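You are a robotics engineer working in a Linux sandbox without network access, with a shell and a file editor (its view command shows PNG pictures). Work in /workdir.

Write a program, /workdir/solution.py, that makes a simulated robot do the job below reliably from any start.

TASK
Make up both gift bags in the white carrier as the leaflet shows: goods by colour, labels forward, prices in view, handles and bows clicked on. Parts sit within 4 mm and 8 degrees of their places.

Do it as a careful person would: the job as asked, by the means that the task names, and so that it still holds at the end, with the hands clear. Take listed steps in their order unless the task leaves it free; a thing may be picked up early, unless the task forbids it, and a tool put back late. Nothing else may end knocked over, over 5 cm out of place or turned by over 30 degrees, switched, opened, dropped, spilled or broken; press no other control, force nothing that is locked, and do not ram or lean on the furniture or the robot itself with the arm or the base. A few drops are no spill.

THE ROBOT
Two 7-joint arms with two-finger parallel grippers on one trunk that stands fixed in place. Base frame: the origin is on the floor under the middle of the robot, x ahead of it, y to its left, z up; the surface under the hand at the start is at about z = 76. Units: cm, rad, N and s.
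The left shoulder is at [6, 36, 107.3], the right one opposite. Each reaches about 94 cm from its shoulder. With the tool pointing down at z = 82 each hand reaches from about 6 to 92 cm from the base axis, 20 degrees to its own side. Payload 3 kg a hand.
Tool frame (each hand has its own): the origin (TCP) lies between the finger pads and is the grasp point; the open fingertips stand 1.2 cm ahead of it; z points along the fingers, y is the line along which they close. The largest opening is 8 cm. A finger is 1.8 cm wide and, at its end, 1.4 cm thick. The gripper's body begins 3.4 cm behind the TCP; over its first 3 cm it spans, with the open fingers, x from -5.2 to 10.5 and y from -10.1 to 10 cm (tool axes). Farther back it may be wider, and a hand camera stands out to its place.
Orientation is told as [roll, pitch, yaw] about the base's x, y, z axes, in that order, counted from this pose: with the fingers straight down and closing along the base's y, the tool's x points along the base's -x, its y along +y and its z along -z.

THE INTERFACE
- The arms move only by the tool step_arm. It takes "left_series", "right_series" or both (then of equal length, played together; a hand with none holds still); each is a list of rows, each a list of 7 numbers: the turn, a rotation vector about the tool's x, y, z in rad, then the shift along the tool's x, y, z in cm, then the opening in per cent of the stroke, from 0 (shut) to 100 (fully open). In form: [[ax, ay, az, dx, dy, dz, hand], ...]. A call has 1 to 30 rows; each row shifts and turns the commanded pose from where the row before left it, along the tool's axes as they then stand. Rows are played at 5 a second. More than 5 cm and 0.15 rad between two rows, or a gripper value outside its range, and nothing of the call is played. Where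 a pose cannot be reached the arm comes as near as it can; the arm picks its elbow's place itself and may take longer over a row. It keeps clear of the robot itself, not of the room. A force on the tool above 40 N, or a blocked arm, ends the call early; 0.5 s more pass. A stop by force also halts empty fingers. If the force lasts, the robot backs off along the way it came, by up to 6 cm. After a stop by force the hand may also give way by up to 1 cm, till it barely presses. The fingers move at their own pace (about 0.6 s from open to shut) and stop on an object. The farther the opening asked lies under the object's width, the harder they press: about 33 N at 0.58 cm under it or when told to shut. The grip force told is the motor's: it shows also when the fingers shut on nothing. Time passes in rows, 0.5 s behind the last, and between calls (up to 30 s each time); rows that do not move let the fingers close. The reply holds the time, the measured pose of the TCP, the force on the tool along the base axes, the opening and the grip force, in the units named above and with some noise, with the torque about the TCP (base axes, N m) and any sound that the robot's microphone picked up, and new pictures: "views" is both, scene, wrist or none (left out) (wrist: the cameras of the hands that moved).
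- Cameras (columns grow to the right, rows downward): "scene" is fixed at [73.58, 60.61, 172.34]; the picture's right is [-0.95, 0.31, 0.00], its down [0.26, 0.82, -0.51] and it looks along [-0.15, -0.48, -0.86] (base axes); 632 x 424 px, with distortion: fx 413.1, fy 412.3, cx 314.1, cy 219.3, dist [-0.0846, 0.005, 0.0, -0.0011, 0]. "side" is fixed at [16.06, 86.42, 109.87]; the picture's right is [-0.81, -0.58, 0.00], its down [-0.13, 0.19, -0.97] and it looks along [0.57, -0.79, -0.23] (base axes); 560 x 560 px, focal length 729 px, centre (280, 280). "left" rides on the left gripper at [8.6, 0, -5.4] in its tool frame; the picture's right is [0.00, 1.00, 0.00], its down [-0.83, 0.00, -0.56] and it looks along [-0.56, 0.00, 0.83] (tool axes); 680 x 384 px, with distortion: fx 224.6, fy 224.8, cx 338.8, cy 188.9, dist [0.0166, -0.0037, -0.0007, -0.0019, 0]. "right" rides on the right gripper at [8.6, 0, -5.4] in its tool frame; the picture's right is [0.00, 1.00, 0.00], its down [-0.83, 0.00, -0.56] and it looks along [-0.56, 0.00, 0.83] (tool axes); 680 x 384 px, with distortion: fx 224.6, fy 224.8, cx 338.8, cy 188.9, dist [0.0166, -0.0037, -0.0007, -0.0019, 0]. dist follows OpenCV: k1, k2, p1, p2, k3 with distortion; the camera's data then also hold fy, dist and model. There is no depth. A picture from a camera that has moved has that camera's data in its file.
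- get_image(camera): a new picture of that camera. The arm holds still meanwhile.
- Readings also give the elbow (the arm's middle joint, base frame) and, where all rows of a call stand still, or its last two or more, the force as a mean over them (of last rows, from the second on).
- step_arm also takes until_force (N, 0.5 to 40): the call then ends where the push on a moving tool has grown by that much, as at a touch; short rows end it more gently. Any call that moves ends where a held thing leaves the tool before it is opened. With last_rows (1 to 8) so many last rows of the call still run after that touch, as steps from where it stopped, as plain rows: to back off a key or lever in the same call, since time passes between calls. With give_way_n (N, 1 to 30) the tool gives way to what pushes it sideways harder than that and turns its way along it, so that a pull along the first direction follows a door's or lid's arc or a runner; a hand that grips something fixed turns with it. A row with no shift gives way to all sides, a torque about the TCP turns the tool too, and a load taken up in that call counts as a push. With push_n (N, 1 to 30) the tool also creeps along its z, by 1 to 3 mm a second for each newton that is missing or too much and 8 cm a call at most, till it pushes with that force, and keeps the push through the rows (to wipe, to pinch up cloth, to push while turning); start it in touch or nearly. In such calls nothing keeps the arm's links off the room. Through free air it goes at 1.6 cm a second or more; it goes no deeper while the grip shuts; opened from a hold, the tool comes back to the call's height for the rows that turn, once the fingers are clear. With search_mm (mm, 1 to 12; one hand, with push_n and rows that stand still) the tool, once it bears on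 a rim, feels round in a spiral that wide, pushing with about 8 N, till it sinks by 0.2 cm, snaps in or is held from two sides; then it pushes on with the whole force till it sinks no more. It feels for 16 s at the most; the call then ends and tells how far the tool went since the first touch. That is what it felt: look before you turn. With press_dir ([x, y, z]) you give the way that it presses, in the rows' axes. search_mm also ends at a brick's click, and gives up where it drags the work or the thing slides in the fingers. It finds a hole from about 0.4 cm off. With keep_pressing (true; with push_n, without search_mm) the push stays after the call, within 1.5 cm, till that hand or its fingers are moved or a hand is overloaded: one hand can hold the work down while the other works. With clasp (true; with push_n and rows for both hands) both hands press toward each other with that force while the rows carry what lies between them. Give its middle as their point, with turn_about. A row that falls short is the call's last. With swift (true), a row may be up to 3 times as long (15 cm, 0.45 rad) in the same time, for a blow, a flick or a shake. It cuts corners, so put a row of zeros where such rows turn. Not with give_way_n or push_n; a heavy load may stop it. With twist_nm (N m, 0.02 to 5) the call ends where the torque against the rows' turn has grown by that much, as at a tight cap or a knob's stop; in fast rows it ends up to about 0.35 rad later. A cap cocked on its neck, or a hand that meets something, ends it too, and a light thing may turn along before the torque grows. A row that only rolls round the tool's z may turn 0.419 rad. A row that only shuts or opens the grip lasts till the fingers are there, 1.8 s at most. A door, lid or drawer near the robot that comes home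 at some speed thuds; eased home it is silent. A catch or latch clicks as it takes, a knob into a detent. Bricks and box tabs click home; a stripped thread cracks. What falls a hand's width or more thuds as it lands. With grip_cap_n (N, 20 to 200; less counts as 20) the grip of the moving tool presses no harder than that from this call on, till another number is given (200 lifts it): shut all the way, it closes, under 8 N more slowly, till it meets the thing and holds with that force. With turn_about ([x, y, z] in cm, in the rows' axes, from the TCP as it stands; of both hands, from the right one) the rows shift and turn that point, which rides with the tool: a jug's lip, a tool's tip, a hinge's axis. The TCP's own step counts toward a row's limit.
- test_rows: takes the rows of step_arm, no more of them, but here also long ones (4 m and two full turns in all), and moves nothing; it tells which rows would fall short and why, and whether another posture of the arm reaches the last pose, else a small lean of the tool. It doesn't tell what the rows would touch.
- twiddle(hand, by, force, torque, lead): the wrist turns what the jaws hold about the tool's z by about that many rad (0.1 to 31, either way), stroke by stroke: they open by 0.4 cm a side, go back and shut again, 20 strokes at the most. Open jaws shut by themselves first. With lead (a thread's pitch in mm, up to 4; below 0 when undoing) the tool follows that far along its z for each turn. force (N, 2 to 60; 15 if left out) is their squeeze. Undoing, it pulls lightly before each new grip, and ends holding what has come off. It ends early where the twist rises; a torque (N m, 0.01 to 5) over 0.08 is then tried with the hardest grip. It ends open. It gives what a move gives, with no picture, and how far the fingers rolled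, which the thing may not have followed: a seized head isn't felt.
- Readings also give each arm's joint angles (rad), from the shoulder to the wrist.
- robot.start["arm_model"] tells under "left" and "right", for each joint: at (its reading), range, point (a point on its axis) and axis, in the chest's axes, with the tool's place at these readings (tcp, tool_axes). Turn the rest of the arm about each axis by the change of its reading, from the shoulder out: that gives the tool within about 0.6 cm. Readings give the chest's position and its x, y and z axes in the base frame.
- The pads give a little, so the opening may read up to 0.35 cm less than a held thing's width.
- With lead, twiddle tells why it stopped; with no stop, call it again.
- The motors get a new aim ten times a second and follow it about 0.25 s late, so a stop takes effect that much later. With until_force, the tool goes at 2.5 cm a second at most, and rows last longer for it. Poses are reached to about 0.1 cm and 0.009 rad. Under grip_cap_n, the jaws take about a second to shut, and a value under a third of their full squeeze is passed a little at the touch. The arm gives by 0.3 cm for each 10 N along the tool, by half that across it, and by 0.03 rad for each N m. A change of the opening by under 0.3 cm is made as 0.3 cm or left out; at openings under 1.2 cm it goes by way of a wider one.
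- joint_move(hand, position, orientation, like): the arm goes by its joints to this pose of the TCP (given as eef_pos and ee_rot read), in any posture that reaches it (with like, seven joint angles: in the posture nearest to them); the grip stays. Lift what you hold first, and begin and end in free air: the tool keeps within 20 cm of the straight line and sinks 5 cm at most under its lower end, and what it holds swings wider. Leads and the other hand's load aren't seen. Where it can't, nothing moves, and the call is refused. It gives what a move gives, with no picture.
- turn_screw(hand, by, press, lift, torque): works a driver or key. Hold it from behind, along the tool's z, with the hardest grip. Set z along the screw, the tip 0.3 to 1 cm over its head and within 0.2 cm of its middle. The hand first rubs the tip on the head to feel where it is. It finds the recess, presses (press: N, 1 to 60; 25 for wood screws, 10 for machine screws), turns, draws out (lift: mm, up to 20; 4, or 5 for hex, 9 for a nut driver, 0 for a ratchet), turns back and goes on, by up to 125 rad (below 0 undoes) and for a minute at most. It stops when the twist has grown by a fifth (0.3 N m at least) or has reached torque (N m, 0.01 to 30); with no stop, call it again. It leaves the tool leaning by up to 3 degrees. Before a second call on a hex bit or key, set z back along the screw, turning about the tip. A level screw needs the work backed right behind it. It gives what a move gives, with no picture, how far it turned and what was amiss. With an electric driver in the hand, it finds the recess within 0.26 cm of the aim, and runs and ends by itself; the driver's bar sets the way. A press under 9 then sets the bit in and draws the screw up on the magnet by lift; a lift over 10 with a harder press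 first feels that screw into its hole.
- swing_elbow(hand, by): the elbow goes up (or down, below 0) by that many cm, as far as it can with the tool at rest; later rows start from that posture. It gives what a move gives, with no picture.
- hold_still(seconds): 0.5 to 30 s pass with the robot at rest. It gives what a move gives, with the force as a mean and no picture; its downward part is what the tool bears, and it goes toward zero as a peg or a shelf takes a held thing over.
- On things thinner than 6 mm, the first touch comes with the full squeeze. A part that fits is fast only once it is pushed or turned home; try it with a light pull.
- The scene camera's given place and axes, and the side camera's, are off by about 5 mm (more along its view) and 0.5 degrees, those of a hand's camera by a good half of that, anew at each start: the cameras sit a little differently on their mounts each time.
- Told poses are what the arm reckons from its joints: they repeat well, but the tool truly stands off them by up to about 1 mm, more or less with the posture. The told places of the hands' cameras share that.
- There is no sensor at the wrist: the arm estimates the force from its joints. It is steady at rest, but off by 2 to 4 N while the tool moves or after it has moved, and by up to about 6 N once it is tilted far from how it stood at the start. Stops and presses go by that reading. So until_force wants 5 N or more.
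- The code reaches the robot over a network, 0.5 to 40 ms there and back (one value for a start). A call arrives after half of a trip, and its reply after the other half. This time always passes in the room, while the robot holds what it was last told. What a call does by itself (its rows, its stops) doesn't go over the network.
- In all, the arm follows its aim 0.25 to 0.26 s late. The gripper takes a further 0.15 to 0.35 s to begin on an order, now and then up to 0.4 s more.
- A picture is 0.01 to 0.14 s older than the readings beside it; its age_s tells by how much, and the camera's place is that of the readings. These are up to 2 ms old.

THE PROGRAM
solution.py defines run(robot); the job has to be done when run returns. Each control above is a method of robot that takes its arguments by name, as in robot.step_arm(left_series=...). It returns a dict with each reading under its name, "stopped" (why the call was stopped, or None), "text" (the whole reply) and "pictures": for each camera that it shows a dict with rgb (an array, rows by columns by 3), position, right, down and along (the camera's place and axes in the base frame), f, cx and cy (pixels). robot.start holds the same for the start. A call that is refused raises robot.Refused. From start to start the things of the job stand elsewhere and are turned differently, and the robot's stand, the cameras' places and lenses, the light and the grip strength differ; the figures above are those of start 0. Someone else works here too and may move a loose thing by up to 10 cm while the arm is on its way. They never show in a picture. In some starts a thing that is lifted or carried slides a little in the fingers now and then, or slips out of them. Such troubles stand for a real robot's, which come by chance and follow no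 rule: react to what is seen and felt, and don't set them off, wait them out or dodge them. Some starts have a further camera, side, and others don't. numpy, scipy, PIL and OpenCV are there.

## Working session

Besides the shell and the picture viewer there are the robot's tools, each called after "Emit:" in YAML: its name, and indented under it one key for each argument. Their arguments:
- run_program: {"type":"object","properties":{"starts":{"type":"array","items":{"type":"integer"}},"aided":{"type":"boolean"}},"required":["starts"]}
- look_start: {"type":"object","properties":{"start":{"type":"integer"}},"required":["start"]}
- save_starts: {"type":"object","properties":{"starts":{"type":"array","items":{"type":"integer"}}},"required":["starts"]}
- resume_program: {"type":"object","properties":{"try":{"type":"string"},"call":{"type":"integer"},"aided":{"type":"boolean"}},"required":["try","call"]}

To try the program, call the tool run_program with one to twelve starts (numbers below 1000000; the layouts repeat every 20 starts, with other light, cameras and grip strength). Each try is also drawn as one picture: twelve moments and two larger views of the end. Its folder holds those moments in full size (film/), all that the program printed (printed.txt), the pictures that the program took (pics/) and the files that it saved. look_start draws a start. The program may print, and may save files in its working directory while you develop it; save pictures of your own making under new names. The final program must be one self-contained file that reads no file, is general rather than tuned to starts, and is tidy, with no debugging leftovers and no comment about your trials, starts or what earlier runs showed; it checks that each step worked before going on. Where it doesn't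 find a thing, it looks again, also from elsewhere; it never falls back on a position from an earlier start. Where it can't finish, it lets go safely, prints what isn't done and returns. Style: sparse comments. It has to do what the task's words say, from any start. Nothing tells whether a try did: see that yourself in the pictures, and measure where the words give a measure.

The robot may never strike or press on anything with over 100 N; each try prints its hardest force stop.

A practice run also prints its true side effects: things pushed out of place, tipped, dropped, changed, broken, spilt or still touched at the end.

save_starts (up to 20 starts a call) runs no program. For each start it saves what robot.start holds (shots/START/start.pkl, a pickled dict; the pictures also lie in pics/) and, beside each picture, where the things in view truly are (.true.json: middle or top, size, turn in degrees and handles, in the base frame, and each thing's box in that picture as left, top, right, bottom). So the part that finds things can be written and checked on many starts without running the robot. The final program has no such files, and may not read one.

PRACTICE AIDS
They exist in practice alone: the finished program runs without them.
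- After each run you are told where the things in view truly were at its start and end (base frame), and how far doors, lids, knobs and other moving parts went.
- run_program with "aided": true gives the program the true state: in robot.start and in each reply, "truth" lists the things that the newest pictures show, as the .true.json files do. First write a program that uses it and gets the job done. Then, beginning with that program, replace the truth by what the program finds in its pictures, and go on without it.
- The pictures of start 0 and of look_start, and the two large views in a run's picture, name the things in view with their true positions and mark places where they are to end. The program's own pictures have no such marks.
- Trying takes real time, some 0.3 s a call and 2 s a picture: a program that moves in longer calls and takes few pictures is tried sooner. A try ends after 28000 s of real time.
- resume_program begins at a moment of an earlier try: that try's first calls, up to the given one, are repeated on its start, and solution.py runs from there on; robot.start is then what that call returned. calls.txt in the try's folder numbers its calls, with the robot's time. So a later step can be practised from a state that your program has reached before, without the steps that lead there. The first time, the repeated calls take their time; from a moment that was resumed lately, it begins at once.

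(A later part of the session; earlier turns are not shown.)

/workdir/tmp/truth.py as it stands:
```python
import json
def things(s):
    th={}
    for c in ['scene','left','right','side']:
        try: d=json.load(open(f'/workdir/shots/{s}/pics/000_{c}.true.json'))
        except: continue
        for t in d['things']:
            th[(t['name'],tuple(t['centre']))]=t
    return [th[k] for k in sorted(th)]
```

```bash
cd /workdir && cat src/d_sight.py src/e_calib.py
```

```text
# ---------------------------------------------------------------- pictures

def ramp(x, low, high):
    return np.clip((x - low) / (high - low), 0, 1)


def tint(rgb, colour):
    """How surely white-balanced pixels have this colour, from 0 to 1."""
    r, g, b = np.moveaxis(np.log(np.maximum(rgb, 0) + 0.03), -1, 0)
    if colour == "purple":
        return ramp(b - g, 0.08, 0.3) * ramp(b - r, -0.15, 0.0)
    return ramp(r - b, 0.55, 1.0) * ramp(g - b, 0.05, 0.2) * ramp(r - g, 0.2, 0.35)


def sample(image, pixels):
    flat = pixels.reshape(-1, pixels.shape[-2], 2).astype(np.float32)
    values = cv2.remap(image, flat, None, cv2.INTER_LINEAR, borderMode=cv2.BORDER_REPLICATE)
    return values.reshape(pixels.shape[:-1] + image.shape[2:])


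class Lens:
    """What is learnt about one hand camera: how it truly sits, and what white looks like to it."""

    def __init__(self):
        self.fix, self.white = np.eye(4), np.array([200, 180, 160], np.float32)


class View:
    """An undistorted picture, with the bodies (shape, frame) of the robot that stood in the way."""

    def __init__(self, picture, lens, screens):
        self.K = np.array([[picture["f"], 0, picture["cx"]], [0, picture.get("fy", picture["f"]), picture["cy"]], [0, 0, 1]])
        self.size = np.array(picture["rgb"].shape[1::-1])
        maps = cv2.initUndistortRectifyMap(self.K, np.array(picture.get("dist", np.zeros(5))), None, self.K,
                                           tuple(self.size), cv2.CV_32FC1)
        self.raw = cv2.remap(picture["rgb"], *maps, cv2.INTER_CUBIC, borderMode=cv2.BORDER_REPLICATE)
        U, _, V = np.linalg.svd(np.array([picture["right"], picture["down"], picture["along"]]).T)
        self.told, self.lens, self.screens = frame(picture["position"], U @ V), lens, screens

    @property
    def pose(self):
        return self.told @ self.lens.fix

    @property
    def rgb(self):
        return self.raw / self.lens.white

    def project(self, points):
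        local = apply(inv(self.pose), points)
        return local[..., :2] / np.maximum(local[..., 2:], 1e-3) * np.diag(self.K)[:2] + self.K[:2, 2]

    def rays(self, pixels):
        return unit(np.concatenate([(pixels - self.K[:2, 2]) / np.diag(self.K)[:2], np.ones_like(pixels[..., :1])], -1))

    def shows(self, points, bodies=(), grow=0.15):
        pixels = self.project(points)
        shown = ((pixels > 4) & (pixels < self.size - (5, 26))).all(1)
        for shape, T in (*self.screens, *bodies):
            if shown.any():
                shown[shown] = ~shape.hides(T, self.pose[:3, 3], points[shown], grow)
        return shown


# ---------------------------------------------------------------- fitting shapes to pictures

def outline(shape, T, eye):
    """The edges of a shape that show from the eye: points, tangents, inward hints, looks, and which bound it."""
    e = shape.edges
    toward = apply(inv(T), eye) - e[:, :3]
    one, other = (toward * e[:, 6:9]).sum(1) > 0, (toward * e[:, 9:12]).sum(1) > 0
    bend = (e[:, 6:9] * e[:, 9:12]).sum(1)
    keep = (one != other) | (one & other & ((bend < 0.5) | (bend > 0.99995)))
    keep[keep] = ~shape.hides(T, eye, apply(T, e[keep, :3]), -0.03)
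    e, R = e[keep], T[:3, :3].T
    return apply(T, e[:, :3]), e[:, 3:6] @ R, -(e[:, 6:9] + e[:, 9:12]) @ R, e[:, 12], (one != other)[keep]


def edge_cues(thing, T, view, bodies, reach):
    """For each edge point in view: the picture's normal there, and where and how strongly edges lie along it."""
    points, tangents, inward, looks, bounding = outline(thing.shape, T, view.pose[:3, 3])
    pixels = view.project(points)
    along = view.project(points + 0.01 * tangents) - pixels
    keep = view.shows(points, bodies) & (np.linalg.norm(along, axis=1) > 1e-4 * view.K[0, 0] / 3)
    if keep.sum() < 3:
        return None
    points, pixels, along, looks, bounding = points[keep], pixels[keep], unit(along[keep]), looks[keep], bounding[keep]
    normals = along[:, ::-1] * (1, -1)
    inward = view.project(points + 0.01 * inward[keep]) - pixels
    normals *= np.where((normals * inward).sum(1, keepdims=True) > 0, -1, 1)
    steps = np.arange(-reach - 3, reach + 4.0)
    grid, rgb = pixels[:, None] + steps[:, None] * normals[:, None], view.rgb
    profile = sum(sample(rgb, grid + k * along[:, None]) for k in (-1.5, 0, 1.5)) / 3
    slope = np.linalg.norm(profile[:, 3:-1] - profile[:, 1:-3], axis=2)
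    before, here, after = slope[:, :-2], slope[:, 1:-1], slope[:, 2:]
    peak = (here > before) & (here >= after)
    offsets = steps[3:-3] + 0.5 * (after - before) / np.maximum(2 * here - before - after, 1e-6) * peak
    contrast = here / (profile[:, 3:-3].mean(2) + 0.25)
    weights = peak * contrast ** 2 / (contrast ** 2 + 0.08 ** 2)
    if thing.colour and (looks == TINT).any():
        own = tint(profile, thing.colour)
        inside, outside = own[:, 1:-5], own[:, 6:]
        gate = np.where(bounding[:, None], inside * (1 - 0.7 * outside), np.minimum(inside, outside) * 0.6)
        weights *= np.where(looks[:, None] == TINT, gate, 0.6)
    return points, pixels, normals, offsets, weights


def adjoint(T, centre):
    """Maps a small motion in the frame T to one in world axes about the centre."""
    R, A = T[:3, :3], np.zeros((6, 6))
    A[:3, :3], A[3:, 3:], A[:3, 3:] = R, R, np.cross(T[:3, 3] - centre, R.T).T
    return A


class Belief:
    """A frame that a thing is tied to, and how far (cm, degrees) it may be off along and about that frame's axes."""

    def __init__(self, thing, anchor, spread, start=None):
        self.thing, self.anchor, self.spread = thing, anchor, np.array(spread) * ([1] * 3 + [np.pi / 180] * 3)
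        self.prior = self.pose = thing.pose if start is None else start
        self.score = self.support = 0.0


def fit(beliefs, views, others=(), reach=12):
    """Moves the beliefs, and each camera a little, till the things' edges and prints meet those in the views."""
    centre, n = beliefs[0].thing.middle, len(beliefs)
    about = lambda x: shift(*centre) @ twist(x) @ shift(*-centre)
    drift = np.zeros((len(views), 6))
    for blur in [b for b in (reach / 2.5, reach / 6) if b > 1.5] + [1.2]:
        cues = []
        for i, belief in enumerate(beliefs):
            bodies = [(t.shape, t.pose) for t in others] + [(b.thing.shape, b.pose) for b in beliefs if b is not belief]
            for j, view in enumerate(views):
                T = about(-drift[j]) @ belief.pose
                for cue in (edge_cues(belief.thing, T, view, bodies, int(2.5 * blur + 1)),
                            *(p.cues(belief.thing, T, view, bodies, 2.5 * blur + 1) for p in belief.thing.shape.prints)):
                    if cue is not None:
                        cues.append((i, j, apply(inv(T), cue[0]), *cue[1:]))
        for sigma in blur * np.array([1, 1, 0.85, 0.7, 0.6, 0.5]):
            H, g, tally = np.zeros((6 * (n + len(views)),) * 2), np.zeros(6 * (n + len(views))), np.zeros((n, 2))
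            for i, j, local, pixels, normals, offsets, weights in cues:
                view, points = views[j], apply(about(-drift[j]) @ beliefs[i].pose, local)
                now, C = view.project(points), view.pose
                miss = offsets - ((now - pixels) * normals).sum(1, keepdims=True)
                odds = weights * np.exp(-0.5 * (miss / sigma) ** 2)
                total = odds.sum(1)
                trust, miss = total / (total + 0.1), (odds * miss).sum(1) / (total + 1e-9)
                pull = np.c_[normals * view.K[0, 0], -(normals * (now - view.K[:2, 2])).sum(1)] @ C[:3, :3].T
                pull /= ((points - C[:3, 3]) @ C[:3, 2])[:, None]
                J = np.c_[pull, np.cross(points - centre, pull)]
                w = trust * min(1, 120 / len(points)) / (0.7 + 0.3 * sigma) ** 2
                rows = np.r_[6 * i:6 * i + 6, 6 * (n + j):6 * (n + j) + 6]
                J = np.c_[J, -J]
                H[np.ix_(rows, rows)] += J.T @ (J * w[:, None])
                g[rows] += J.T @ (w * miss)
                tally[i] += np.minimum(total / 0.25, 1).sum(), len(points)
            ties = [(b.anchor, b.spread, shift(*-centre) @ b.pose @ inv(b.prior) @ shift(*centre)) for b in beliefs]
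            ties += [(v.pose, np.array([0.04] * 3 + [0.001] * 3), twist(x)) for v, x in zip(views, drift)]
            for k, (anchor, spread, gone) in enumerate(ties):
                W = np.linalg.inv(adjoint(anchor, centre)) / spread[:, None]
                H[6 * k:6 * k + 6, 6 * k:6 * k + 6] += W.T @ W
                g[6 * k:6 * k + 6] -= W.T @ W @ np.r_[gone[:3, 3], rotvec(gone)]
            step = np.linalg.solve(H, g).reshape(-1, 6)
            drift += step[n:]
            for belief, x, (met, seen) in zip(beliefs, step, tally):
                belief.pose, belief.score, belief.support = about(x) @ belief.pose, met / max(seen, 10), met
    return drift


# ---------------------------------------------------------------- calibrating a hand camera on the scene itself

def features(view):
    grey = cv2.createCLAHE(2, (6, 4)).apply(cv2.cvtColor(view.raw, cv2.COLOR_RGB2GRAY))
    keys, marks = cv2.SIFT_create(1200, contrastThreshold=0.02, enable_precise_upscale=True).detectAndCompute(grey, None)
    if len(keys) < 10:
        return np.zeros((0, 3)), np.zeros((0, 128))
    rays = view.rays(np.array([k.pt for k in keys]))
    free = view.shows(apply(view.pose, 60 * rays), grow=0.3)
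    return rays[free], np.sqrt(marks / marks.sum(1, keepdims=True))[free]


def skew(A, B, a, b):
    """By how many pixels paired rays of two cameras miss each other."""
    a, b = np.einsum("nij,nj->ni", A[:, :3, :3], a), np.einsum("nij,nj->ni", B[:, :3, :3], b)
    base = unit(B[:, :3, 3] - A[:, :3, 3])
    across, other = np.cross(base, a), np.cross(base, b)
    return 224 * (across * b).sum(1) / np.sqrt((across ** 2).sum(1) + (other ** 2).sum(1) + 1e-6)


def calibrate(arms, views):
    """Finds how the cameras sit on the hands, and their white, from views of the resting scene."""
    found, told = [features(v) for v in views], np.array([v.told for v in views])
    which, pairs = np.array([int(v.lens is arms[1].lens) for v in views]), []
    for i, j in itertools.combinations(range(len(views)), 2):
        if min(len(found[i][0]), len(found[j][0])) < 10 or apart(told[i], told[j])[0] < 2:
            continue
        alike = found[i][1] @ found[j][1].T
        best, gaps = alike.argmax(1), np.sqrt(np.maximum(2 - 2 * np.partition(alike, -2, 1)[:, -2:], 0))
        sure = np.nonzero((gaps[:, 1] < 0.8 * gaps[:, 0]) & (alike.argmax(0)[best] == np.arange(len(best))))[0]
        a, b = found[i][0][sure], found[j][0][best[sure]]
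        near = np.abs(skew(told[[i] * len(a)], told[[j] * len(a)], a, b)) < 8
        if near.sum() >= 8 and near.mean() > 0.4:
            pairs.append(np.c_[np.tile((i, j), (near.sum(), 1)), a[near], b[near]])
    pairs = np.vstack(pairs)
    first, second, spread = pairs[:, 0].astype(int), pairs[:, 1].astype(int), np.tile([0.3] * 3 + [0.005] * 3, 2)

    def misses(x):
        cameras = told @ np.array([twist(x[:6]), twist(x[6:])])[which]
        return np.r_[skew(cameras[first], cameras[second], pairs[:, 2:5], pairs[:, 5:]), 0.3 * x / spread]

    x = np.zeros(12)
    for scale in (2, 0.4):
        x = least_squares(misses, x, loss="cauchy", f_scale=scale, x_scale=spread).x
    cloth = np.array([(a, b, TABLE) for a in range(60, 90) for b in range(-50, 50, 2)], float)
    for arm, fix in zip(arms, x.reshape(2, 6)):
        arm.lens.fix = twist(fix)
        colours = np.vstack([sample(v.raw, v.project(cloth)[None])[0][v.shows(cloth)] for v in views if v.lens is arm.lens])
        level = colours.min(1)
        arm.lens.white = np.median(colours[level >= np.percentile(level, 65)], 0).astype(np.float32)
```

```bash
cd /workdir && cat src/g_motion.py src/h_plan.py
```

```text
# ---------------------------------------------------------------- moving the arms

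class Trouble(Exception):
    """A step did not go as meant."""


class Arm:
    def __init__(self, name):
        self.name, self.side, self.lens = name, 1 if name == "left" else -1, Lens()
        self.home = upright(40, 44 * self.side, 112, 0) @ DOWN
        self.opening = 8.0
        self.aim = self.pose = self.joints = self.width = self.force = self.other = None
        self.load = self.grip = None

    def bodies(self):
        return [(fingers(round(self.width, 1)), self.pose), (PALM, self.pose)]


def links(hand, q):
    """Tool frames, and the centres of balls that fill the arm behind the hand."""
    T, points, axes = chain(hand, q)
    elbow, wrist, across = points[:, 3], points[:, 5], axes[:, 5]
    balls = [wrist + t * (elbow - wrist) + s * 6 * (1 - t) * across for t in (0, 0.2, 0.4) for s in (-1, 0, 1)]
    balls += [wrist + t * (elbow - wrist) for t in (0.6, 0.8, 1)] + [(wrist + T[:, :3, 3] - 20.7 * T[:, :3, 2]) / 2]
    return T, np.stack(balls, 1)


def strain(q):
    """How awkward postures are: near a joint's end, or with the forearm rolled far."""
    near = np.clip(0.5 - np.minimum(q - JOINT_LOW, JOINT_HIGH - q), 0, None)
    return 10 * (near ** 2).sum(-1) + 0.25 * q[..., 4] ** 2 + 0.3 * q[..., 2] ** 2


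class Space:
    """All that one arm has to keep clear of, as points."""
    BALL = 6.5

    def __init__(self, things, arm, other=None):
        """The other arm is given as its tool frame, posture and opening."""
        self.arm, clouds = arm, [apply(t.pose, t.shape.skin) for t in things]
        self.balls = None
        if other:
            clouds += [apply(other[0], shape.skin) for shape in (PALM, fingers(round(other[2], 1)))]
            self.balls = links(arm.other.name, other[1][None])[1][0]
        self.points = np.vstack(clouds)
        self.tree = cKDTree(self.points)

    def near(self, T, shape):
        return self.points[self.tree.query_ball_point(apply(T, shape.middle), shape.radius + 2, return_sorted=False)]

    def room(self, T, shape):
        """The clearance of a body, up to 3 cm."""
        room = min(shape.clearance(T, self.near(T, shape)), apply(T, shape.corners)[:, 2].min() - TABLE)
        if self.balls is not None:
            room = min(room, shape.clearance(T, self.balls, self.BALL + 4) - self.BALL - 1)
        return room

    def arm_room(self, q):
        balls = links(self.arm.name, q)[1]
        room = np.minimum(self.tree.query(balls, distance_upper_bound=self.BALL + 5)[0], balls[..., 2] - TABLE)
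        if self.balls is not None:
            room = np.minimum(room, np.linalg.norm(balls[:, :, None] - self.balls, axis=3).min(2) - self.BALL - 3)
        return room.min(1) - self.BALL

    def hand_room(self, T, opening, load=None):
        room = min(self.room(T, PALM), self.room(T, fingers(round(opening, 1))))
        return min(room, self.room(T @ load[1], load[0])) if load else room


def pace(frames):
    """The running count of rows that a chain of frames needs."""
    far = np.linalg.norm(np.diff(frames[:, :3, 3], axis=0), axis=1) / 4.0
    wide = np.linalg.norm(rotvec(frames[:-1, :3, :3].transpose(0, 2, 1) @ frames[1:, :3, :3]), axis=1) / 0.125
    return np.r_[0, np.cumsum(np.maximum(far, wide) + 1e-6)]


def eased(rows):
    """Fractions of the way for a move of so many rows, with a gentle start and end."""
    steps = np.ones(int(rows) + 2)
    steps[[0, -1]] = 0.5
    return np.cumsum(steps) / steps.sum()


def between(A, B, fractions):
    turning = rotvec(inv(A) @ B)
    return [frame(A[:3, 3] + f * (B[:3, 3] - A[:3, 3]), A[:3, :3] @ spin(f * turning)) for f in fractions]


def route(arm, goal, posture, space):
    """Tool frames to the goal along straight legs in joint space that touch nothing, or None."""
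    lifts = np.array([(0, 0, 0), (0, 0, 6), (0, 0, 14), (-10, 0, 5), (-12, 0, 14), (-22, 8 * arm.side, 22), (0, 0, 24)])
    outs, ins = (solve_arm(arm.name, np.array([moved(T, by) for by in (*lifts, -9 * T[:3, 2])]), np.tile(q, (8, 1)), 15)[0]
                 for T, q in ((arm.aim, arm.joints), (goal, posture)))
    outs[0], ins[0] = arm.joints, posture
    home = postures(arm.name, [arm.home])[0][0]
    ways = [(arm.joints, a, *via, b, posture) for a in outs for b in ins for via in ((), (home,))]
    load = arm.load and (arm.load.shape, arm.grip)
    opening = max(arm.opening, arm.width)
    ends = [(T[:3, 3], min(space.hand_room(T, opening, load), space.arm_room(q[None])[0]))
            for T, q in ((arm.aim, arm.joints), (goal, posture))]
    legs = {}

    def leg(a, b):
        key = a.tobytes() + b.tobytes()
        if key not in legs:
            fine = np.linspace(0, 1, 40)
            rows = pace(chain(arm.name, a + fine[:, None] * (b - a))[0])
            q = a + np.interp(np.linspace(0, rows[-1], int(2 * rows[-1]) + 2), rows, fine)[:, None] * (b - a)
            frames = chain(arm.name, q)[0]
            need = np.min([np.full(len(q), 2.0)] + [room - 0.15 + 0.2 * np.linalg.norm(frames[:, :3, 3] - p, axis=1)
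                                                    for p, room in ends], 0)
            free = (space.arm_room(q) >= need).all() and all(
                space.hand_room(frames[i], opening, load) >= need[i] for i in np.argsort(np.arange(len(q)) % 4))
            at = np.interp(eased(rows[-1]) * rows[-1], rows, fine)
            legs[key] = list(chain(arm.name, a + at[:, None] * (b - a))[0]) if free else None
        return legs[key]

    weight = np.array([2.5, 2.5, 1, 2, 0.7, 1, 0.7])
    for way in sorted(ways, key=lambda w: np.linalg.norm(np.diff(w, axis=0) * weight, axis=1).sum()):
        pairs = [(a, b) for a, b in zip(way, way[1:]) if np.abs(a - b).max() > 1e-6]
        if all(leg(a, b) for a, b in pairs):
            return [T for a, b in pairs for T in leg(a, b)][:-1] + [goal]
    return None


class Rig:
    """The two arms, their cameras, and the things known to be about them."""

    def __init__(self, robot):
        self.robot, self.things, self.fences, self.views = robot, [], [], []
        self.left, self.right = self.arms = [Arm(h) for h in HANDS]
        self.left.other, self.right.other = self.right, self.left
        self.read(robot.start)
        for arm in self.arms:
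            arm.aim = arm.pose

    def read(self, reply):
        self.reply = reply
        for arm in self.arms:
            R = Rotation.from_euler("xyz", reply[arm.name + "_ee_rot"]).as_matrix() @ DOWN[:3, :3]
            arm.pose, arm.joints = frame(reply[arm.name + "_eef_pos"], R), np.array(reply[arm.name + "_joint angles"])
            arm.width, arm.force = reply[arm.name + "_grip_width"], np.array(reply[arm.name + "_ft_force"])
            if arm.load:
                arm.load.pose = arm.pose @ arm.grip

    def known(self, *but):
        return [t for t in self.things if t.pose is not None and t not in but]

    def space(self, arm, *but, alone=False):
        other = None if alone else (arm.other.pose, arm.other.joints, arm.other.width)
        return Space(self.known(arm.load, *but) + self.fences, arm, other)

    def play(self, arm, path, still=0, **options):
        """Leads the tool through these frames; returns why it stopped early, or None."""
        frames = [arm.aim, *path] + [path[-1] if path else arm.aim] * still
        rows = [[*rotvec(D), *D[:3, 3], arm.opening / 0.08] for D in (inv(A) @ B for A, B in zip(frames, frames[1:]))]
        for i in range(0, len(rows), 30):
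            self.read(self.robot.step_arm(**{arm.name + "_series": np.array(rows[i:i + 30]).tolist()}, **options))
            arm.aim = frames[min(i + 30, len(rows))]
            far, wide = apart(arm.pose, arm.aim)
            if self.reply["stopped"] or far > 1.5 or wide > 5:
                arm.aim = arm.pose
                return self.reply["stopped"] or "the pose was not reached"
        return None

    def slide(self, arm, goal, speed=10.0, **options):
        """A straight move at so many cm a second."""
        far, wide = apart(arm.aim, goal)
        return self.play(arm, between(arm.aim, goal, eased(max(5 * far / speed, wide / 6))), **options)

    def must(self, stop):
        if stop:
            raise Trouble(stop)

    def travel(self, arm, goal, posture=None, still=2):
        """Moves round all that is known; sends the other hand home if that opens the way."""
        if apart(arm.aim, goal) < (0.01, 0.1):
            return
        if posture is None:
            posture = postures(arm.name, [goal])[0][0]
        path = route(arm, goal, posture, self.space(arm))
        if path is None and apart(arm.other.aim, arm.other.home)[0] > 1 and goal is not arm.home:
            self.park(arm.other)
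            path = route(arm, goal, posture, self.space(arm))
        if path is None:
            raise Trouble(f"no free way for the {arm.name} hand")
        self.must(self.play(arm, path, still))

    def park(self, arm):
        self.travel(arm, arm.home, still=0)
        easy = postures(arm.name, [arm.home])[0][0]
        if np.abs(arm.joints - easy).max() > 0.7 and not arm.load:
            self.read(self.robot.joint_move(hand=arm.name, position=arm.home[:3, 3].tolist(),
                                            orientation=[0, 0, 0], like=easy.tolist()))
            arm.aim = arm.pose

    def set_jaws(self, arm, opening, **options):
        arm.opening = float(np.clip(opening, 0, 8))
        return self.play(arm, [], 2, **options)

    def shoot(self, arm):
        picture = self.robot.get_image(camera=arm.name)["pictures"][arm.name]
        self.views.append(View(picture, arm.lens, arm.bodies()[:1] + arm.other.bodies()))
        return self.views[-1]


def facing(eye, target, roll=0.0, raised=0.0):
    """The tool frame whose camera looks from the eye to the target, seen so many degrees clear of the fingers."""
    along = unit(np.subtract(target, eye))
    right = unit(np.cross(EZ, along))
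    return frame(eye, np.array([right, np.cross(along, right), along]).T) @ turn(EZ, roll) @ turn(EX, -raised) @ inv(CAMERA)


# ---------------------------------------------------------------- ways to hold each part

class Grasps:
    """Tool frames in a part's frame, with the width held, the opening to come with, and which serve to seat it."""

    def __init__(self, kind, rows):
        shape = SHAPES[kind]
        rows = [row for row in rows if fingers(row[2]).clearance(row[0], shape.skin) > 0.1
                and PALM.clearance(row[0], shape.skin) > 0.15]
        self.frames, self.width, self.opening, self.cost, self.seats = (np.array(column) for column in zip(*rows))


def pinches(centre, closing, approach, tilts, width, opening, cost=0.0, seats=True, back=0.0):
    """Both ways round, and tilted about the line along which the fingers close."""
    rows = []
    for tilt, side in itertools.product(tilts, (1, -1)):
        y, z = side * unit(closing), spin(unit(closing) * np.radians(tilt)) @ unit(approach)
        T = frame(np.array(centre) - back * z, np.array([np.cross(y, z), y, z]).T)
        rows.append((T, width, opening, cost + (tilt / 50) ** 2, seats))
    return rows


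def fan(limit, step=15):
    return np.arange(-limit, limit + 1, step)


def bottle_pinches(height, width):
    return [row for a in range(0, 180, 15) for row in
            pinches((0, 0, height), turn(EZ, a)[:3, 0], -EZ, fan(60), width, width + 2.2)]


@lru_cache(None)
def grasps(kind):
    rows = []
    if kind == "tote":
        for s in (-1, 1):
            for y in (-2.2, 2.2):
                rows += pinches((s * 6.3, y, 8.6), EX, -EZ, fan(45), 0.3, 2.2, 0.2)
            rows += pinches((0, s * 5.2, 8.6), EY, -EZ, fan(45), 0.3, 2.2)
    elif kind == "flag":
        rows += pinches((0, 0, 8), EX, -EZ, fan(60), 4.2, 6.0, back=0.2)
        rows += pinches((0, 0, 8), EY, -EZ, fan(90), 0.2, 2.0, back=0.5)
        rows += pinches((0, 0, 3.8), EY, EZ, fan(90, 30)[[0, 1, 5, 6]], 0.2, 2.0, seats=False)
    elif kind == "pouf":
        rows += pinches((0, 0, 6.9), EY, -EZ, fan(45), 3.4, 5.2, back=0.9)
    elif kind == "gel":
        rows += bottle_pinches(15.4, 3.64)
    elif kind == "mist":
        rows += bottle_pinches(17.5, 3.1)
    elif kind == "handle":
        for a in fan(45):
            R = turn(EX, a)[:3, :3]
            rows += pinches((0, 0, 16.1), R @ EY, R @ -EZ, fan(45), 0.6, 2.4, (a / 50) ** 2)
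        for s in (-1, 1):
            for a in fan(45):
                R = turn(EZ, a)[:3, :3]
                rows += pinches((s * 7.1, 0, 9), R @ EY, R @ (-s * EX), fan(30), 0.6, 2.4, 0.5 + (a / 50) ** 2, False)
            rows += pinches((s * 5.78, 0, 14.78), EY, (-s, 0, -1), fan(45), 0.6, 2.4, 0.2, False)
    elif kind == "bow":
        rows += pinches((0, 0, 4.6), EY, -EZ, fan(75), 3.3, 5.4, back=0.9)
        for back in (0, 0.5, 1.0):
            for s in (-1, 1):
                rows += pinches((0, 0, 0.15), EX, (0, s, 0.58), fan(30), 1.8, 3.2, 0.3 + back, False, back)
    return Grasps(kind, rows)


def holds(part, pose, chosen, space_of, rise):
    """For each arm and grasp, the cost of holding the part at this pose and lifting it; infinite if it can't be."""
    table = grasps(part.kind)
    cost = np.full((2, len(table.cost)), np.inf)
    for k, hand in enumerate(HANDS):
        index = np.nonzero(chosen[k])[0]
        tools = pose @ table.frames[index]
        near = (np.linalg.norm(tools[:, :3, 3] - 20.7 * tools[:, :3, 2] - SHOULDER[hand], axis=1) < 81) & (tools[:, 2, 2] < 0.3)
        if not near.any():
            continue
        index, tools, space = index[near], tools[near], space_of[k]
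        q, ok = postures(hand, tools)
        worst, room = strain(q), space.arm_room(q)
        for others in (shift(0, 0, rise) @ tools, tools @ shift(0, 0, -STANDOFF)):
            p, also = solve_arm(hand, others, q, 12)
            ok, worst, room = ok & also, np.maximum(worst, strain(p)), np.minimum(room, space.arm_room(p))
        for i, T, awkward in zip(*(column[ok & (room > 0.5)] for column in (index, tools, worst))):
            tips = min(space.room(T @ shift(0, 0, -d), fingers(table.opening[i])) for d in (0, 2, 4))
            palm = tips > 0.12 and min(space.room(U, PALM) for U in (T, T @ shift(0, 0, -3), T @ shift(0, 0, -STANDOFF),
                                                                     moved(T, (0, 0, rise / 2)), moved(T, (0, 0, rise))))
            if palm > 0.5:
                cost[k, i] = table.cost[i] + awkward + 0.15 / tips + 0.8 / palm
    return cost


STANDOFF = 6.0
```

```bash
cd /workdir && cat src/i_look.py src/x_dev.py src/e5.py tmp/lib.py tmp/fake.py
```

```text
# ---------------------------------------------------------------- choosing where to look from

# Eye, target and roll of the left camera's first round of the table; the right one's is its mirror image.
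ROUND = [((44, 52, 104), (72, 32, 78), 0), ((62, 46, 113), (70, 36, 76), 0), ((41, 26, 97), (75, 28, 80), 0),
         ((66, 22, 114), (72, 29, 76), 30), ((47, 4, 103), (72, 26, 79), 0), ((62, 8, 112), (71, 8, 76), 0),
         ((46, 16, 100), (70, -6, 78), 0), ((56, 34, 116), (70, 14, 78), -50)]


@lru_cache(None)
def stations(distance):
    """Tool frames round a target at the origin, and the directions of their cameras from it."""
    frames, toward = [], []
    for azimuth, elevation in itertools.product(range(0, 360, 15), (8, 22, 36, 52, 70)):
        way = (turn(EZ, azimuth) @ turn(EY, -elevation))[:3, 0]
        for scale, roll, raised in itertools.product((1, 1.35), (0, 180), (0, 18)):
            frames.append(facing(way * distance * scale, (0, 0, 0), roll, raised))
            toward.append(way * scale)
    return np.array(frames), np.array(toward)


def viewpoint(rig, arm, points, subjects, wish, distance, space):
    """A free tool frame and posture from which the camera sees the points; the wish rates directions to the eye."""
    frames, toward = stations(distance)
    cost = wish(unit(toward)) + 2 * (np.linalg.norm(toward, axis=1) - 1)
    frames = shift(*points.mean(0)) @ frames
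    wrists = frames[:, :3, 3] - 20.7 * frames[:, :3, 2]
    cost[(np.linalg.norm(wrists - SHOULDER[arm.name], axis=1) > 79) | (frames[:, 2, 2] > 0.2)] = np.inf
    index = np.argsort(cost)[:min(260, np.isfinite(cost).sum())]
    if not len(index):
        return None
    q, ok = postures(arm.name, frames[index])
    cost = cost[index] + strain(q) + 0.12 * np.linalg.norm(q - arm.joints, axis=1)
    cost[~ok | (space.arm_room(q) < 2)] = np.inf
    bodies = [(t.shape, t.pose) for t in rig.known(*subjects)] + arm.other.bodies()
    best = (np.inf, None)
    for i in np.argsort(cost):
        T = frames[index[i]]
        if cost[i] >= best[0]:
            break
        if space.hand_room(T, 8) > 1.5:
            eye = T @ CAMERA
            local, hidden = apply(inv(eye), points), np.zeros(len(points), bool)
            for shape, pose in (*bodies, (fingers(8), T)):
                hidden |= shape.hides(pose, eye[:3, 3], points, 0.2)
            hidden |= (np.abs(local[:, :2]) > local[:, 2:] * (1.4, 0.75)).any(1)
            if hidden.mean() < 0.7 and cost[i] + 5 * hidden.mean() < best[0]:
                best = cost[i] + 5 * hidden.mean(), (T, q[i])
    return best[1]


def toward(direction, weight=3.0):
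    return lambda ways: weight * (1 - ways @ unit(direction))


def dots(thing, low=-np.inf, high=np.inf):
    """A few points spread over a thing, between two heights of its own."""
    skin = thing.shape.skin
    skin = skin[(skin[:, 2] >= low) & (skin[:, 2] <= high)]
    return apply(thing.pose, skin[::max(1, len(skin) // 40)])


def clutter(leaflet):
    """The crowded ends of the table, which the leaflet stands among."""
    zones = [((86, 100), (-24, 20), (0, 33)), ((79, 88), (-28, -19), (0, 12)), ((78, 92), (5, 30), (0, 32)),
             ((70, 80), (7, 22), (0, 9)), ((-40, -21), (3, 20), (0, 32))]
    return Thing("clutter", None, leaflet.pose, Shape([box(*zone) for zone in zones], step=2.5))


# ================================================================ development only
import pickle, time, sys, traceback
np.set_printoptions(precision=2, suppress=True, linewidth=200)
NAMES = {'gift tote': 'tote', 'rose pouf': 'pouf', 'shower gel': 'gel', 'body mist': 'mist', 'tote handle': 'handle', 'clip bow': 'bow', 'price flag': 'flag', 'bag carrier': 'carrier'}
def p6(T): return np.r_[T[:3, 3], Rotation.from_matrix(T[:3, :3]).as_euler('xyz', degrees=True)]
def from_truth(ts):
    out = []
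    for t in ts:
        k = [v for n, v in NAMES.items() if n in t['name']]
        if not k: continue
        k = k[0]; c = {'purple': 'purple', 'violet': 'purple', 'orange': 'orange', 'citrus': 'orange'}.get(t['name'].split()[0])
        out.append(Thing(k, c, upright(*t['centre'], t['yaw']) @ turn(EX, t['tilt'] if k != 'flag' else -t['tilt']) @ shift(0, 0, -t['size'][2] / 2)))
    return out
LOG = []
TAG = ['']
def _shoot(self, arm):
    r = self.robot.get_image(camera=arm.name); pic = r['pictures'][arm.name]
    self.views.append(View(pic, arm.lens, arm.bodies()[:1] + arm.other.bodies())); v = self.views[-1]
    v.id = len(LOG); v.truth = r.get('truth')
    LOG.append(dict(tag=TAG[0], hand=arm.name, pic={k: x for k, x in pic.items() if k != 'rgb'}, png=cv2.imencode('.png', pic['rgb'])[1], lens=arm.lens, truth=r.get('truth'), time=self.reply['time'],
                    poses={a.name: a.pose for a in self.arms}, widths={a.name: a.width for a in self.arms}, things=[(t.kind, t.colour, t.pose) for t in self.known()]))
    return v
Rig.shoot = _shoot
def dump():
    pickle.dump([dict(s, lens=(s['lens'].fix, s['lens'].white)) for s in LOG], open('log.pkl', 'wb'))
def say(rig, arm, what):
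    e = p6(inv(arm.aim) @ arm.pose)
    print('%6.1f %s %s pos' % (rig.reply['time'], arm.name[0], what), arm.pose[:3, 3], 'err', e, 'F', arm.force, 'w', arm.width, rig.reply['stopped'] or '', [l for l in rig.reply['text'].split('\n') if 'sound' in l.lower() or 'heard' in l.lower()])
SEAT={'flag':shift(4.375,-4.3,4),'pouf':shift(-1.9,-2.5,3),'gel':shift(-2.7,2.7,.3),'mist':shift(3.65,2.7,.3),'handle':shift(0,0,5.5),'bow':shift(0,0,20.8)}
def survey(rig):
    rig.fences=[Thing('f',None,np.eye(4),Shape([box((52,110),(-80,70),(76,97.5)),box((80,110),(-80,70),(76,109))],step=2.5))]
    for arm in rig.arms:
        rig.must(rig.slide(arm,moved(arm.aim,(0,0,max(0,113-arm.aim[2,3]))),20))
    for arm in rig.arms: rig.park(arm)
    for arm in rig.arms:
        m=np.array([1,arm.side,1])
        for eye,target,roll in ROUND:
            try: rig.travel(arm,facing(eye*m,target*m,roll*arm.side))
            except Trouble as e: print('survey',e); continue
            say(rig,arm,'survey'); TAG[0]='survey'; rig.shoot(arm)
        rig.park(arm)
    calibrate(rig.arms,rig.views)
    for a in rig.arms: print(p6(a.lens.fix),a.lens.white)
def look(rig,arm,th,wish,d=16,pts=None,extra=()):
    r=viewpoint(rig,arm,dots(th) if pts is None else pts,[th,*extra],wish,d,rig.space(arm))
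    if r is None: print('no view'); return None
    rig.travel(arm,*r); return rig.shoot(arm)
def run(robot):
    try: go(robot)
    except Exception: traceback.print_exc(file=sys.stdout)
    dump()
def go(robot):
    rig=Rig(robot); survey(rig)
    seen={}
    for v in rig.views:
        for t in v.truth: seen[t['name'],tuple(t['centre'])]=t
    rig.things=from_truth(seen.values()); leaf=Thing('leaflet',None,upright(83.4,20,76,-90)); rig.things.append(leaf); rig.fences=[clutter(leaf)]
    for f,c in zip(sorted([t for t in rig.things if t.kind=='flag'],key=lambda t:t.pose[0,3]),('orange','purple')): f.name=c+' flag'
    by={t.name:t for t in rig.things}
    by['purple bow'].pose=frame([60.35,-17.036,77.247],spin([-1.156,-0.932,1.055]))@shift(0,0.6,0)
    for n in ('carrier','orange tote','purple tote','orange handle','purple handle'):
        b=Belief(by[n],by[n].pose,[.5,.5,.1,.3,.3,3]); fit([b],rig.views,rig.known(by[n]),6); print(n,p6(inv(by[n].pose)@b.pose),b.score); by[n].pose=b.pose
    L,R=rig.arms
    # label and bow captures: the right hand turns the thing in front of the left camera
    for n in ('purple gel','orange mist','orange gel','purple mist','orange bow'):
        p=by[n]; g=grasps(p.kind); home=p.pose
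        A=holds(p,p.pose,[np.zeros(len(g.cost),bool),g.seats],[rig.space(a,p,alone=True) for a in rig.arms],4)
        i=(A[1]+20*g.cost).argmin(); T=p.pose@g.frames[i]; print(n,A[1,i],p6(T))
        R.opening=8; rig.travel(R,T@shift(0,0,-6)); TAG[0]=n+' pre'; rig.shoot(R); rig.set_jaws(R,g.opening[i])
        rig.slide(R,T,5,until_force=7); say(rig,R,'at'); rig.set_jaws(R,0); say(rig,R,'grip')
        R.load,R.grip=p,inv(R.pose)@p.pose; grip=R.grip
        rig.slide(R,moved(T,(0,0,4)),6)
        z={'gel':92,'mist':90,'bow':101}[p.kind]; mid={'gel':7,'mist':8,'bow':3.5}[p.kind]
        base=heading((DOWN@grip)[:3,0]); first=True
        for yaw in (range(-135,181,45) if p.kind!='bow' else range(-140,161,20)):
            P=upright(46,-6,z,base+yaw); tool=P@inv(grip)
            if not postures('right',[tool])[1][0]: print('skip',yaw); continue
            rig.travel(R,tool)
            if first:
                c=apply(P,(0,0,mid)); d=14 if p.kind!='bow' else 14
                rig.travel(L,facing(c+(0,d,-1 if p.kind!='bow' else -4),c,180,-3 )if p.kind=='bow' and 0 else viewpoint(rig,L,dots(p,0,13),[p],toward((0,1,0),20),d,Space(rig.known(p)+[Thing('f',None,tool,Shape([lathe([(11.5,-3.4),(11.5,-12)],BULK)],step=1.5))],L))[0]); first=False
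            TAG[0]=n+' turn'; rig.shoot(L)
        TAG[0]=n+' own'; rig.shoot(R); say(rig,R,'held')
        if p.kind=='bow':
            for tilt in (45,90):
                for yaw in (-60,-20,20,60,100):
                    P=shift(46,-6,z+3.5)@turn(EX,tilt)@turn(EZ,base+yaw)@shift(0,0,-3.5); tool=P@inv(grip)
                    if not postures('right',[tool])[1][0]: print('skip',tilt,yaw); continue
                    try: rig.travel(R,tool); TAG[0]=n+' tilt'; rig.shoot(L)
                    except Trouble as e: print(e)
        rig.park(L)
        rig.travel(R,moved(T,(0,0,4))); rig.slide(R,moved(T,(0,0,.8)),6); rig.slide(R,moved(T,(0,0,-.3)),2,until_force=6); say(rig,R,'down')
        R.load=None; rig.set_jaws(R,g.opening[i]); rig.slide(R,R.aim@shift(0,0,-6))
    rig.park(R)
    for n in ('purple pouf',):
        for az,el in ((180,20),(225,30),(270,25),(300,40),(135,35),(180,55),(90,60),(0,70)):
            TAG[0]=n; look(rig,L,by[n],toward((turn(EZ,az)@turn(EY,-el))[:3,0],20),13)
    for az,el in ((180,25),(210,25),(235,20)):
        TAG[0]='flag'; look(rig,L,by['orange flag'],toward((turn(EZ,az)@turn(EY,-el))[:3,0],20),11,dots(by['orange flag'],4))
import pickle,sys,time,glob,os
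sys.path.insert(0,'/workdir/tmp')
from mont import mont
for _f in sorted(glob.glob('/workdir/src/[a-m]_*.py')): exec(compile(open(_f).read(),_f,'exec'))
np.set_printoptions(precision=2,suppress=True,linewidth=170)
def bright(a,g=0.7): return np.clip((a/255.)**g*255,0,255).astype(np.uint8)
def oldviews(S):
    out=[]
    for s in S:
        L=Lens(); sc=[(fingers(round(s['w'],1)),s['T'])]
        if 'poses' in s:
            o='left' if s['hand']=='right' else 'right'; sc+=[(fingers(round(s['widths'][o],1)),s['poses'][o]),(PALM,s['poses'][o])]
        v=View(s['pic'],L,sc); L.fix=inv(v.told)@s['C']; L.white=np.float32({'left':(195,162,140),'right':(190,176,160)}[s['hand']]); v.tag=s['tag']; out.append(v)
    return out
def overlay(v,items,z=2,others=(),crop=True,size=None,text=''):
    im=cv2.resize(bright(v.raw[...,::-1]),None,fx=z,fy=z,interpolation=cv2.INTER_CUBIC); U=[]
    for k,(sh,T) in enumerate(items):
        P=outline(sh,T,v.pose[:3,3])[0]
        if len(P): P=P[v.shows(P,[b for j,b in enumerate(items) if j!=k]+list(others))]
        for u in (v.project(P)+.5)*z-.5: cv2.circle(im,(int(round(u[0]*8)),int(round(u[1]*8))),6,[(0,255,0),(255,255,0),(0,0,255)][min(k,1)],-1,cv2.LINE_AA,3)
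        if k==0: U=v.project(apply(T,sh.corners))*z
    if crop:
        lo,hi=np.clip(U.min(0),0,v.size*z),np.clip(U.max(0),0,v.size*z); c=(lo+hi)/2; r=int(max((hi-lo).max()/2*1.15,40))
        im=cv2.getRectSubPix(im,(2*r,2*r),(float(c[0]),float(c[1])))
        im=cv2.resize(im,(size or 480,)*2,interpolation=cv2.INTER_AREA if 2*r>(size or 480) else cv2.INTER_CUBIC)
    if v.pose[2,1]>-0.05: im=cv2.rotate(im,cv2.ROTATE_180)
    if text: cv2.putText(im,text,(5,16),0,0.5,(0,0,0),3); cv2.putText(im,text,(5,16),0,0.5,(0,255,255),1)
    return im
def rect(v,T,plane,lim,ppc=40,grid=1,label=''):
    ax,val=plane; u=np.arange(lim[0],lim[1],1/ppc); w=np.arange(lim[3],lim[2],-1/ppc); U,V=np.meshgrid(u,w)
    P=np.stack({'z':[U,V,0*U+val],'y':[U,0*U+val,V],'x':[0*U+val,U,V]}[ax],-1)
    px=v.project(apply(T,P)).astype(np.float32)
    o=bright(cv2.remap(v.raw,px[...,0],px[...,1],cv2.INTER_CUBIC))[...,::-1].copy()
    for a in np.arange(np.ceil(lim[0]),lim[1],grid):
        for b in np.arange(np.ceil(lim[2]),lim[3],grid):
            cv2.drawMarker(o,(int(round((a-lim[0])*ppc)),int(round((lim[3]-b)*ppc))),(0,255,0) if a and b else (255,255,0),cv2.MARKER_CROSS,5,1)
        cv2.putText(o,'%g'%a,(int((a-lim[0])*ppc)-5,12),0,0.4,(255,0,0),1)
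    for b in np.arange(np.ceil(lim[2]),lim[3],grid): cv2.putText(o,'%g'%b,(0,int((lim[3]-b)*ppc)+4),0,0.4,(255,0,0),1)
    cv2.putText(o,label+' %s=%g'%plane,(25,30),0,0.55,(0,0,0),2)
    return o
def p6(T): return np.r_[T[:3,3],Rotation.from_matrix(T[:3,:3]).as_euler('xyz',degrees=True)]
from truth import things as _things
NAMES={'gift tote':'tote','rose pouf':'pouf','shower gel':'gel','body mist':'mist','tote handle':'handle','clip bow':'bow','price flag':'flag','bag carrier':'carrier','bag leaflet':'leaflet'}
def from_truth(ts):
    out=[]
    for t in ts:
        k=[v for n,v in NAMES.items() if n in t['name']]
        if not k: continue
        k=k[0]; c={'purple':'purple','violet':'purple','orange':'orange','citrus':'orange'}.get(t['name'].split()[0])
        if k=='leaflet': continue
        T=upright(*t['centre'],t['yaw'])@turn(EX,t['tilt'] if k!='flag' else -t['tilt'])@shift(0,0,-t['size'][2]/2)
        out.append(Thing(k,c,T))
    return out
OFFS={0:(0,0),1:(0,0),2:(5,5),3:(5,5),4:(0,0),5:(-5,-5),6:(0,10),7:(5,0),8:(5,5),9:(0,0),10:(5,0),11:(0,5),12:(5,5),13:(0,5),14:(5,-10),15:(-5,5),16:(5,-10),17:(0,-5),18:(0,-10),19:(-5,10)}
def load(run):
    run=glob.glob('/workdir/runs/%03d_*'%run)[0] if isinstance(run,int) else run
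    V=[]; lenses={}
    for k,s in enumerate(pickle.load(open(run+'/log.pkl','rb'))):
        h=s['hand']; o='left' if h=='right' else 'right'
        if h not in lenses: lenses[h]=Lens(); lenses[h].fix,lenses[h].white=s['lens']
        sc=[(fingers(round(s['widths'][h],1)),s['poses'][h]),(fingers(round(s['widths'][o],1)),s['poses'][o]),(PALM,s['poses'][o])]
        v=View(dict(s['pic'],rgb=cv2.imdecode(s['png'],1)),lenses[h],sc); v.tag,v.id,v.hand,v.log=s['tag'],k,h,s; del s['png']
        v.things=[Thing(*t) for t in s['things'] if t[0] in SHAPES]; V.append(v)
    return V
def upr(v,txt=True):
    a=bright(v.raw[...,::-1]).copy()
    if v.pose[2,1]>-0.05: a=cv2.rotate(a,cv2.ROTATE_180)
    if txt: cv2.putText(a,f"{v.id} {v.hand[0]} {v.tag}",(10,20),0,0.7,(0,255,0),2)
    return a
def get(v,name): return [t for t in v.things if t.name==name][0]
# kinematic stand-in for the robot, to shake out errors offline
import pickle,sys,numpy as np
sys.path.insert(0,'/workdir/tmp')
class Fake:
    class Refused(Exception): pass
    def __init__(s,G,start):
        s.G=G; s.start=pickle.load(open(f'/workdir/shots/{start}/start.pkl','rb')); s.r=dict(s.start); s.r['stopped']=None; s.n=0; s.rows=0
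        from truth import things; s.truth=things(start)
        s.T={h:G['frame'](s.r[h+'_eef_pos'],G['Rotation'].from_euler('xyz',s.r[h+'_ee_rot']).as_matrix()@G['DOWN'][:3,:3]) for h in G['HANDS']}
    def put(s,h):
        G=s.G; q,ok=G['solve_arm'](h,s.T[h][None],np.array([s.r[h+'_joint angles']]),8,0.0)
        if not ok[0]: print('  (fake: row short)',h)
        s.r[h+'_joint angles']=q[0]; s.r[h+'_eef_pos']=s.T[h][:3,3]; s.r[h+'_ee_rot']=G['Rotation'].from_matrix(s.T[h][:3,:3]@G['DOWN'][:3,:3].T).as_euler('xyz')
    def step_arm(s,**kw):
        s.n+=1
        for h in s.G['HANDS']:
            for r in kw.get(h+'_series',[]):
                assert np.linalg.norm(r[:3])<=.15 and np.linalg.norm(r[3:6])<=5 and 0<=r[6]<=100,r
                s.T[h]=s.T[h]@s.G['twist'](np.r_[r[3:6],r[:3]]); s.put(h); s.r[h+'_grip_width']=r[6]*.08; s.r['time']+=.2
        s.r['time']+=.5
        return dict(s.r)
    def joint_move(s,hand,position,orientation,like):
        print('  (fake: joint_move)'); s.T[hand]=s.G['frame'](position,s.G['DOWN'][:3,:3]); s.r[hand+'_joint angles']=like; s.put(hand); return dict(s.r)
    def get_image(s,camera):
        p=dict(s.start['pictures'][camera]); C=s.T[camera]@s.G['CAMERA']; p.update(position=C[:3,3],right=C[:3,0],down=C[:3,1],along=C[:3,2])
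        return dict(pictures={camera:p},truth=s.truth)
if __name__=='__main__':
    import os,time; G={}; exec(compile(open('/workdir/solution.py').read(),'/workdir/solution.py','exec'),G); G['calibrate']=lambda *a:None
    os.chdir('/tmp'); f=Fake(G,int(sys.argv[1])); t=time.time(); G['run'](f); print('calls',f.n,'time',f.r['time'],'cpu',time.time()-t)
```

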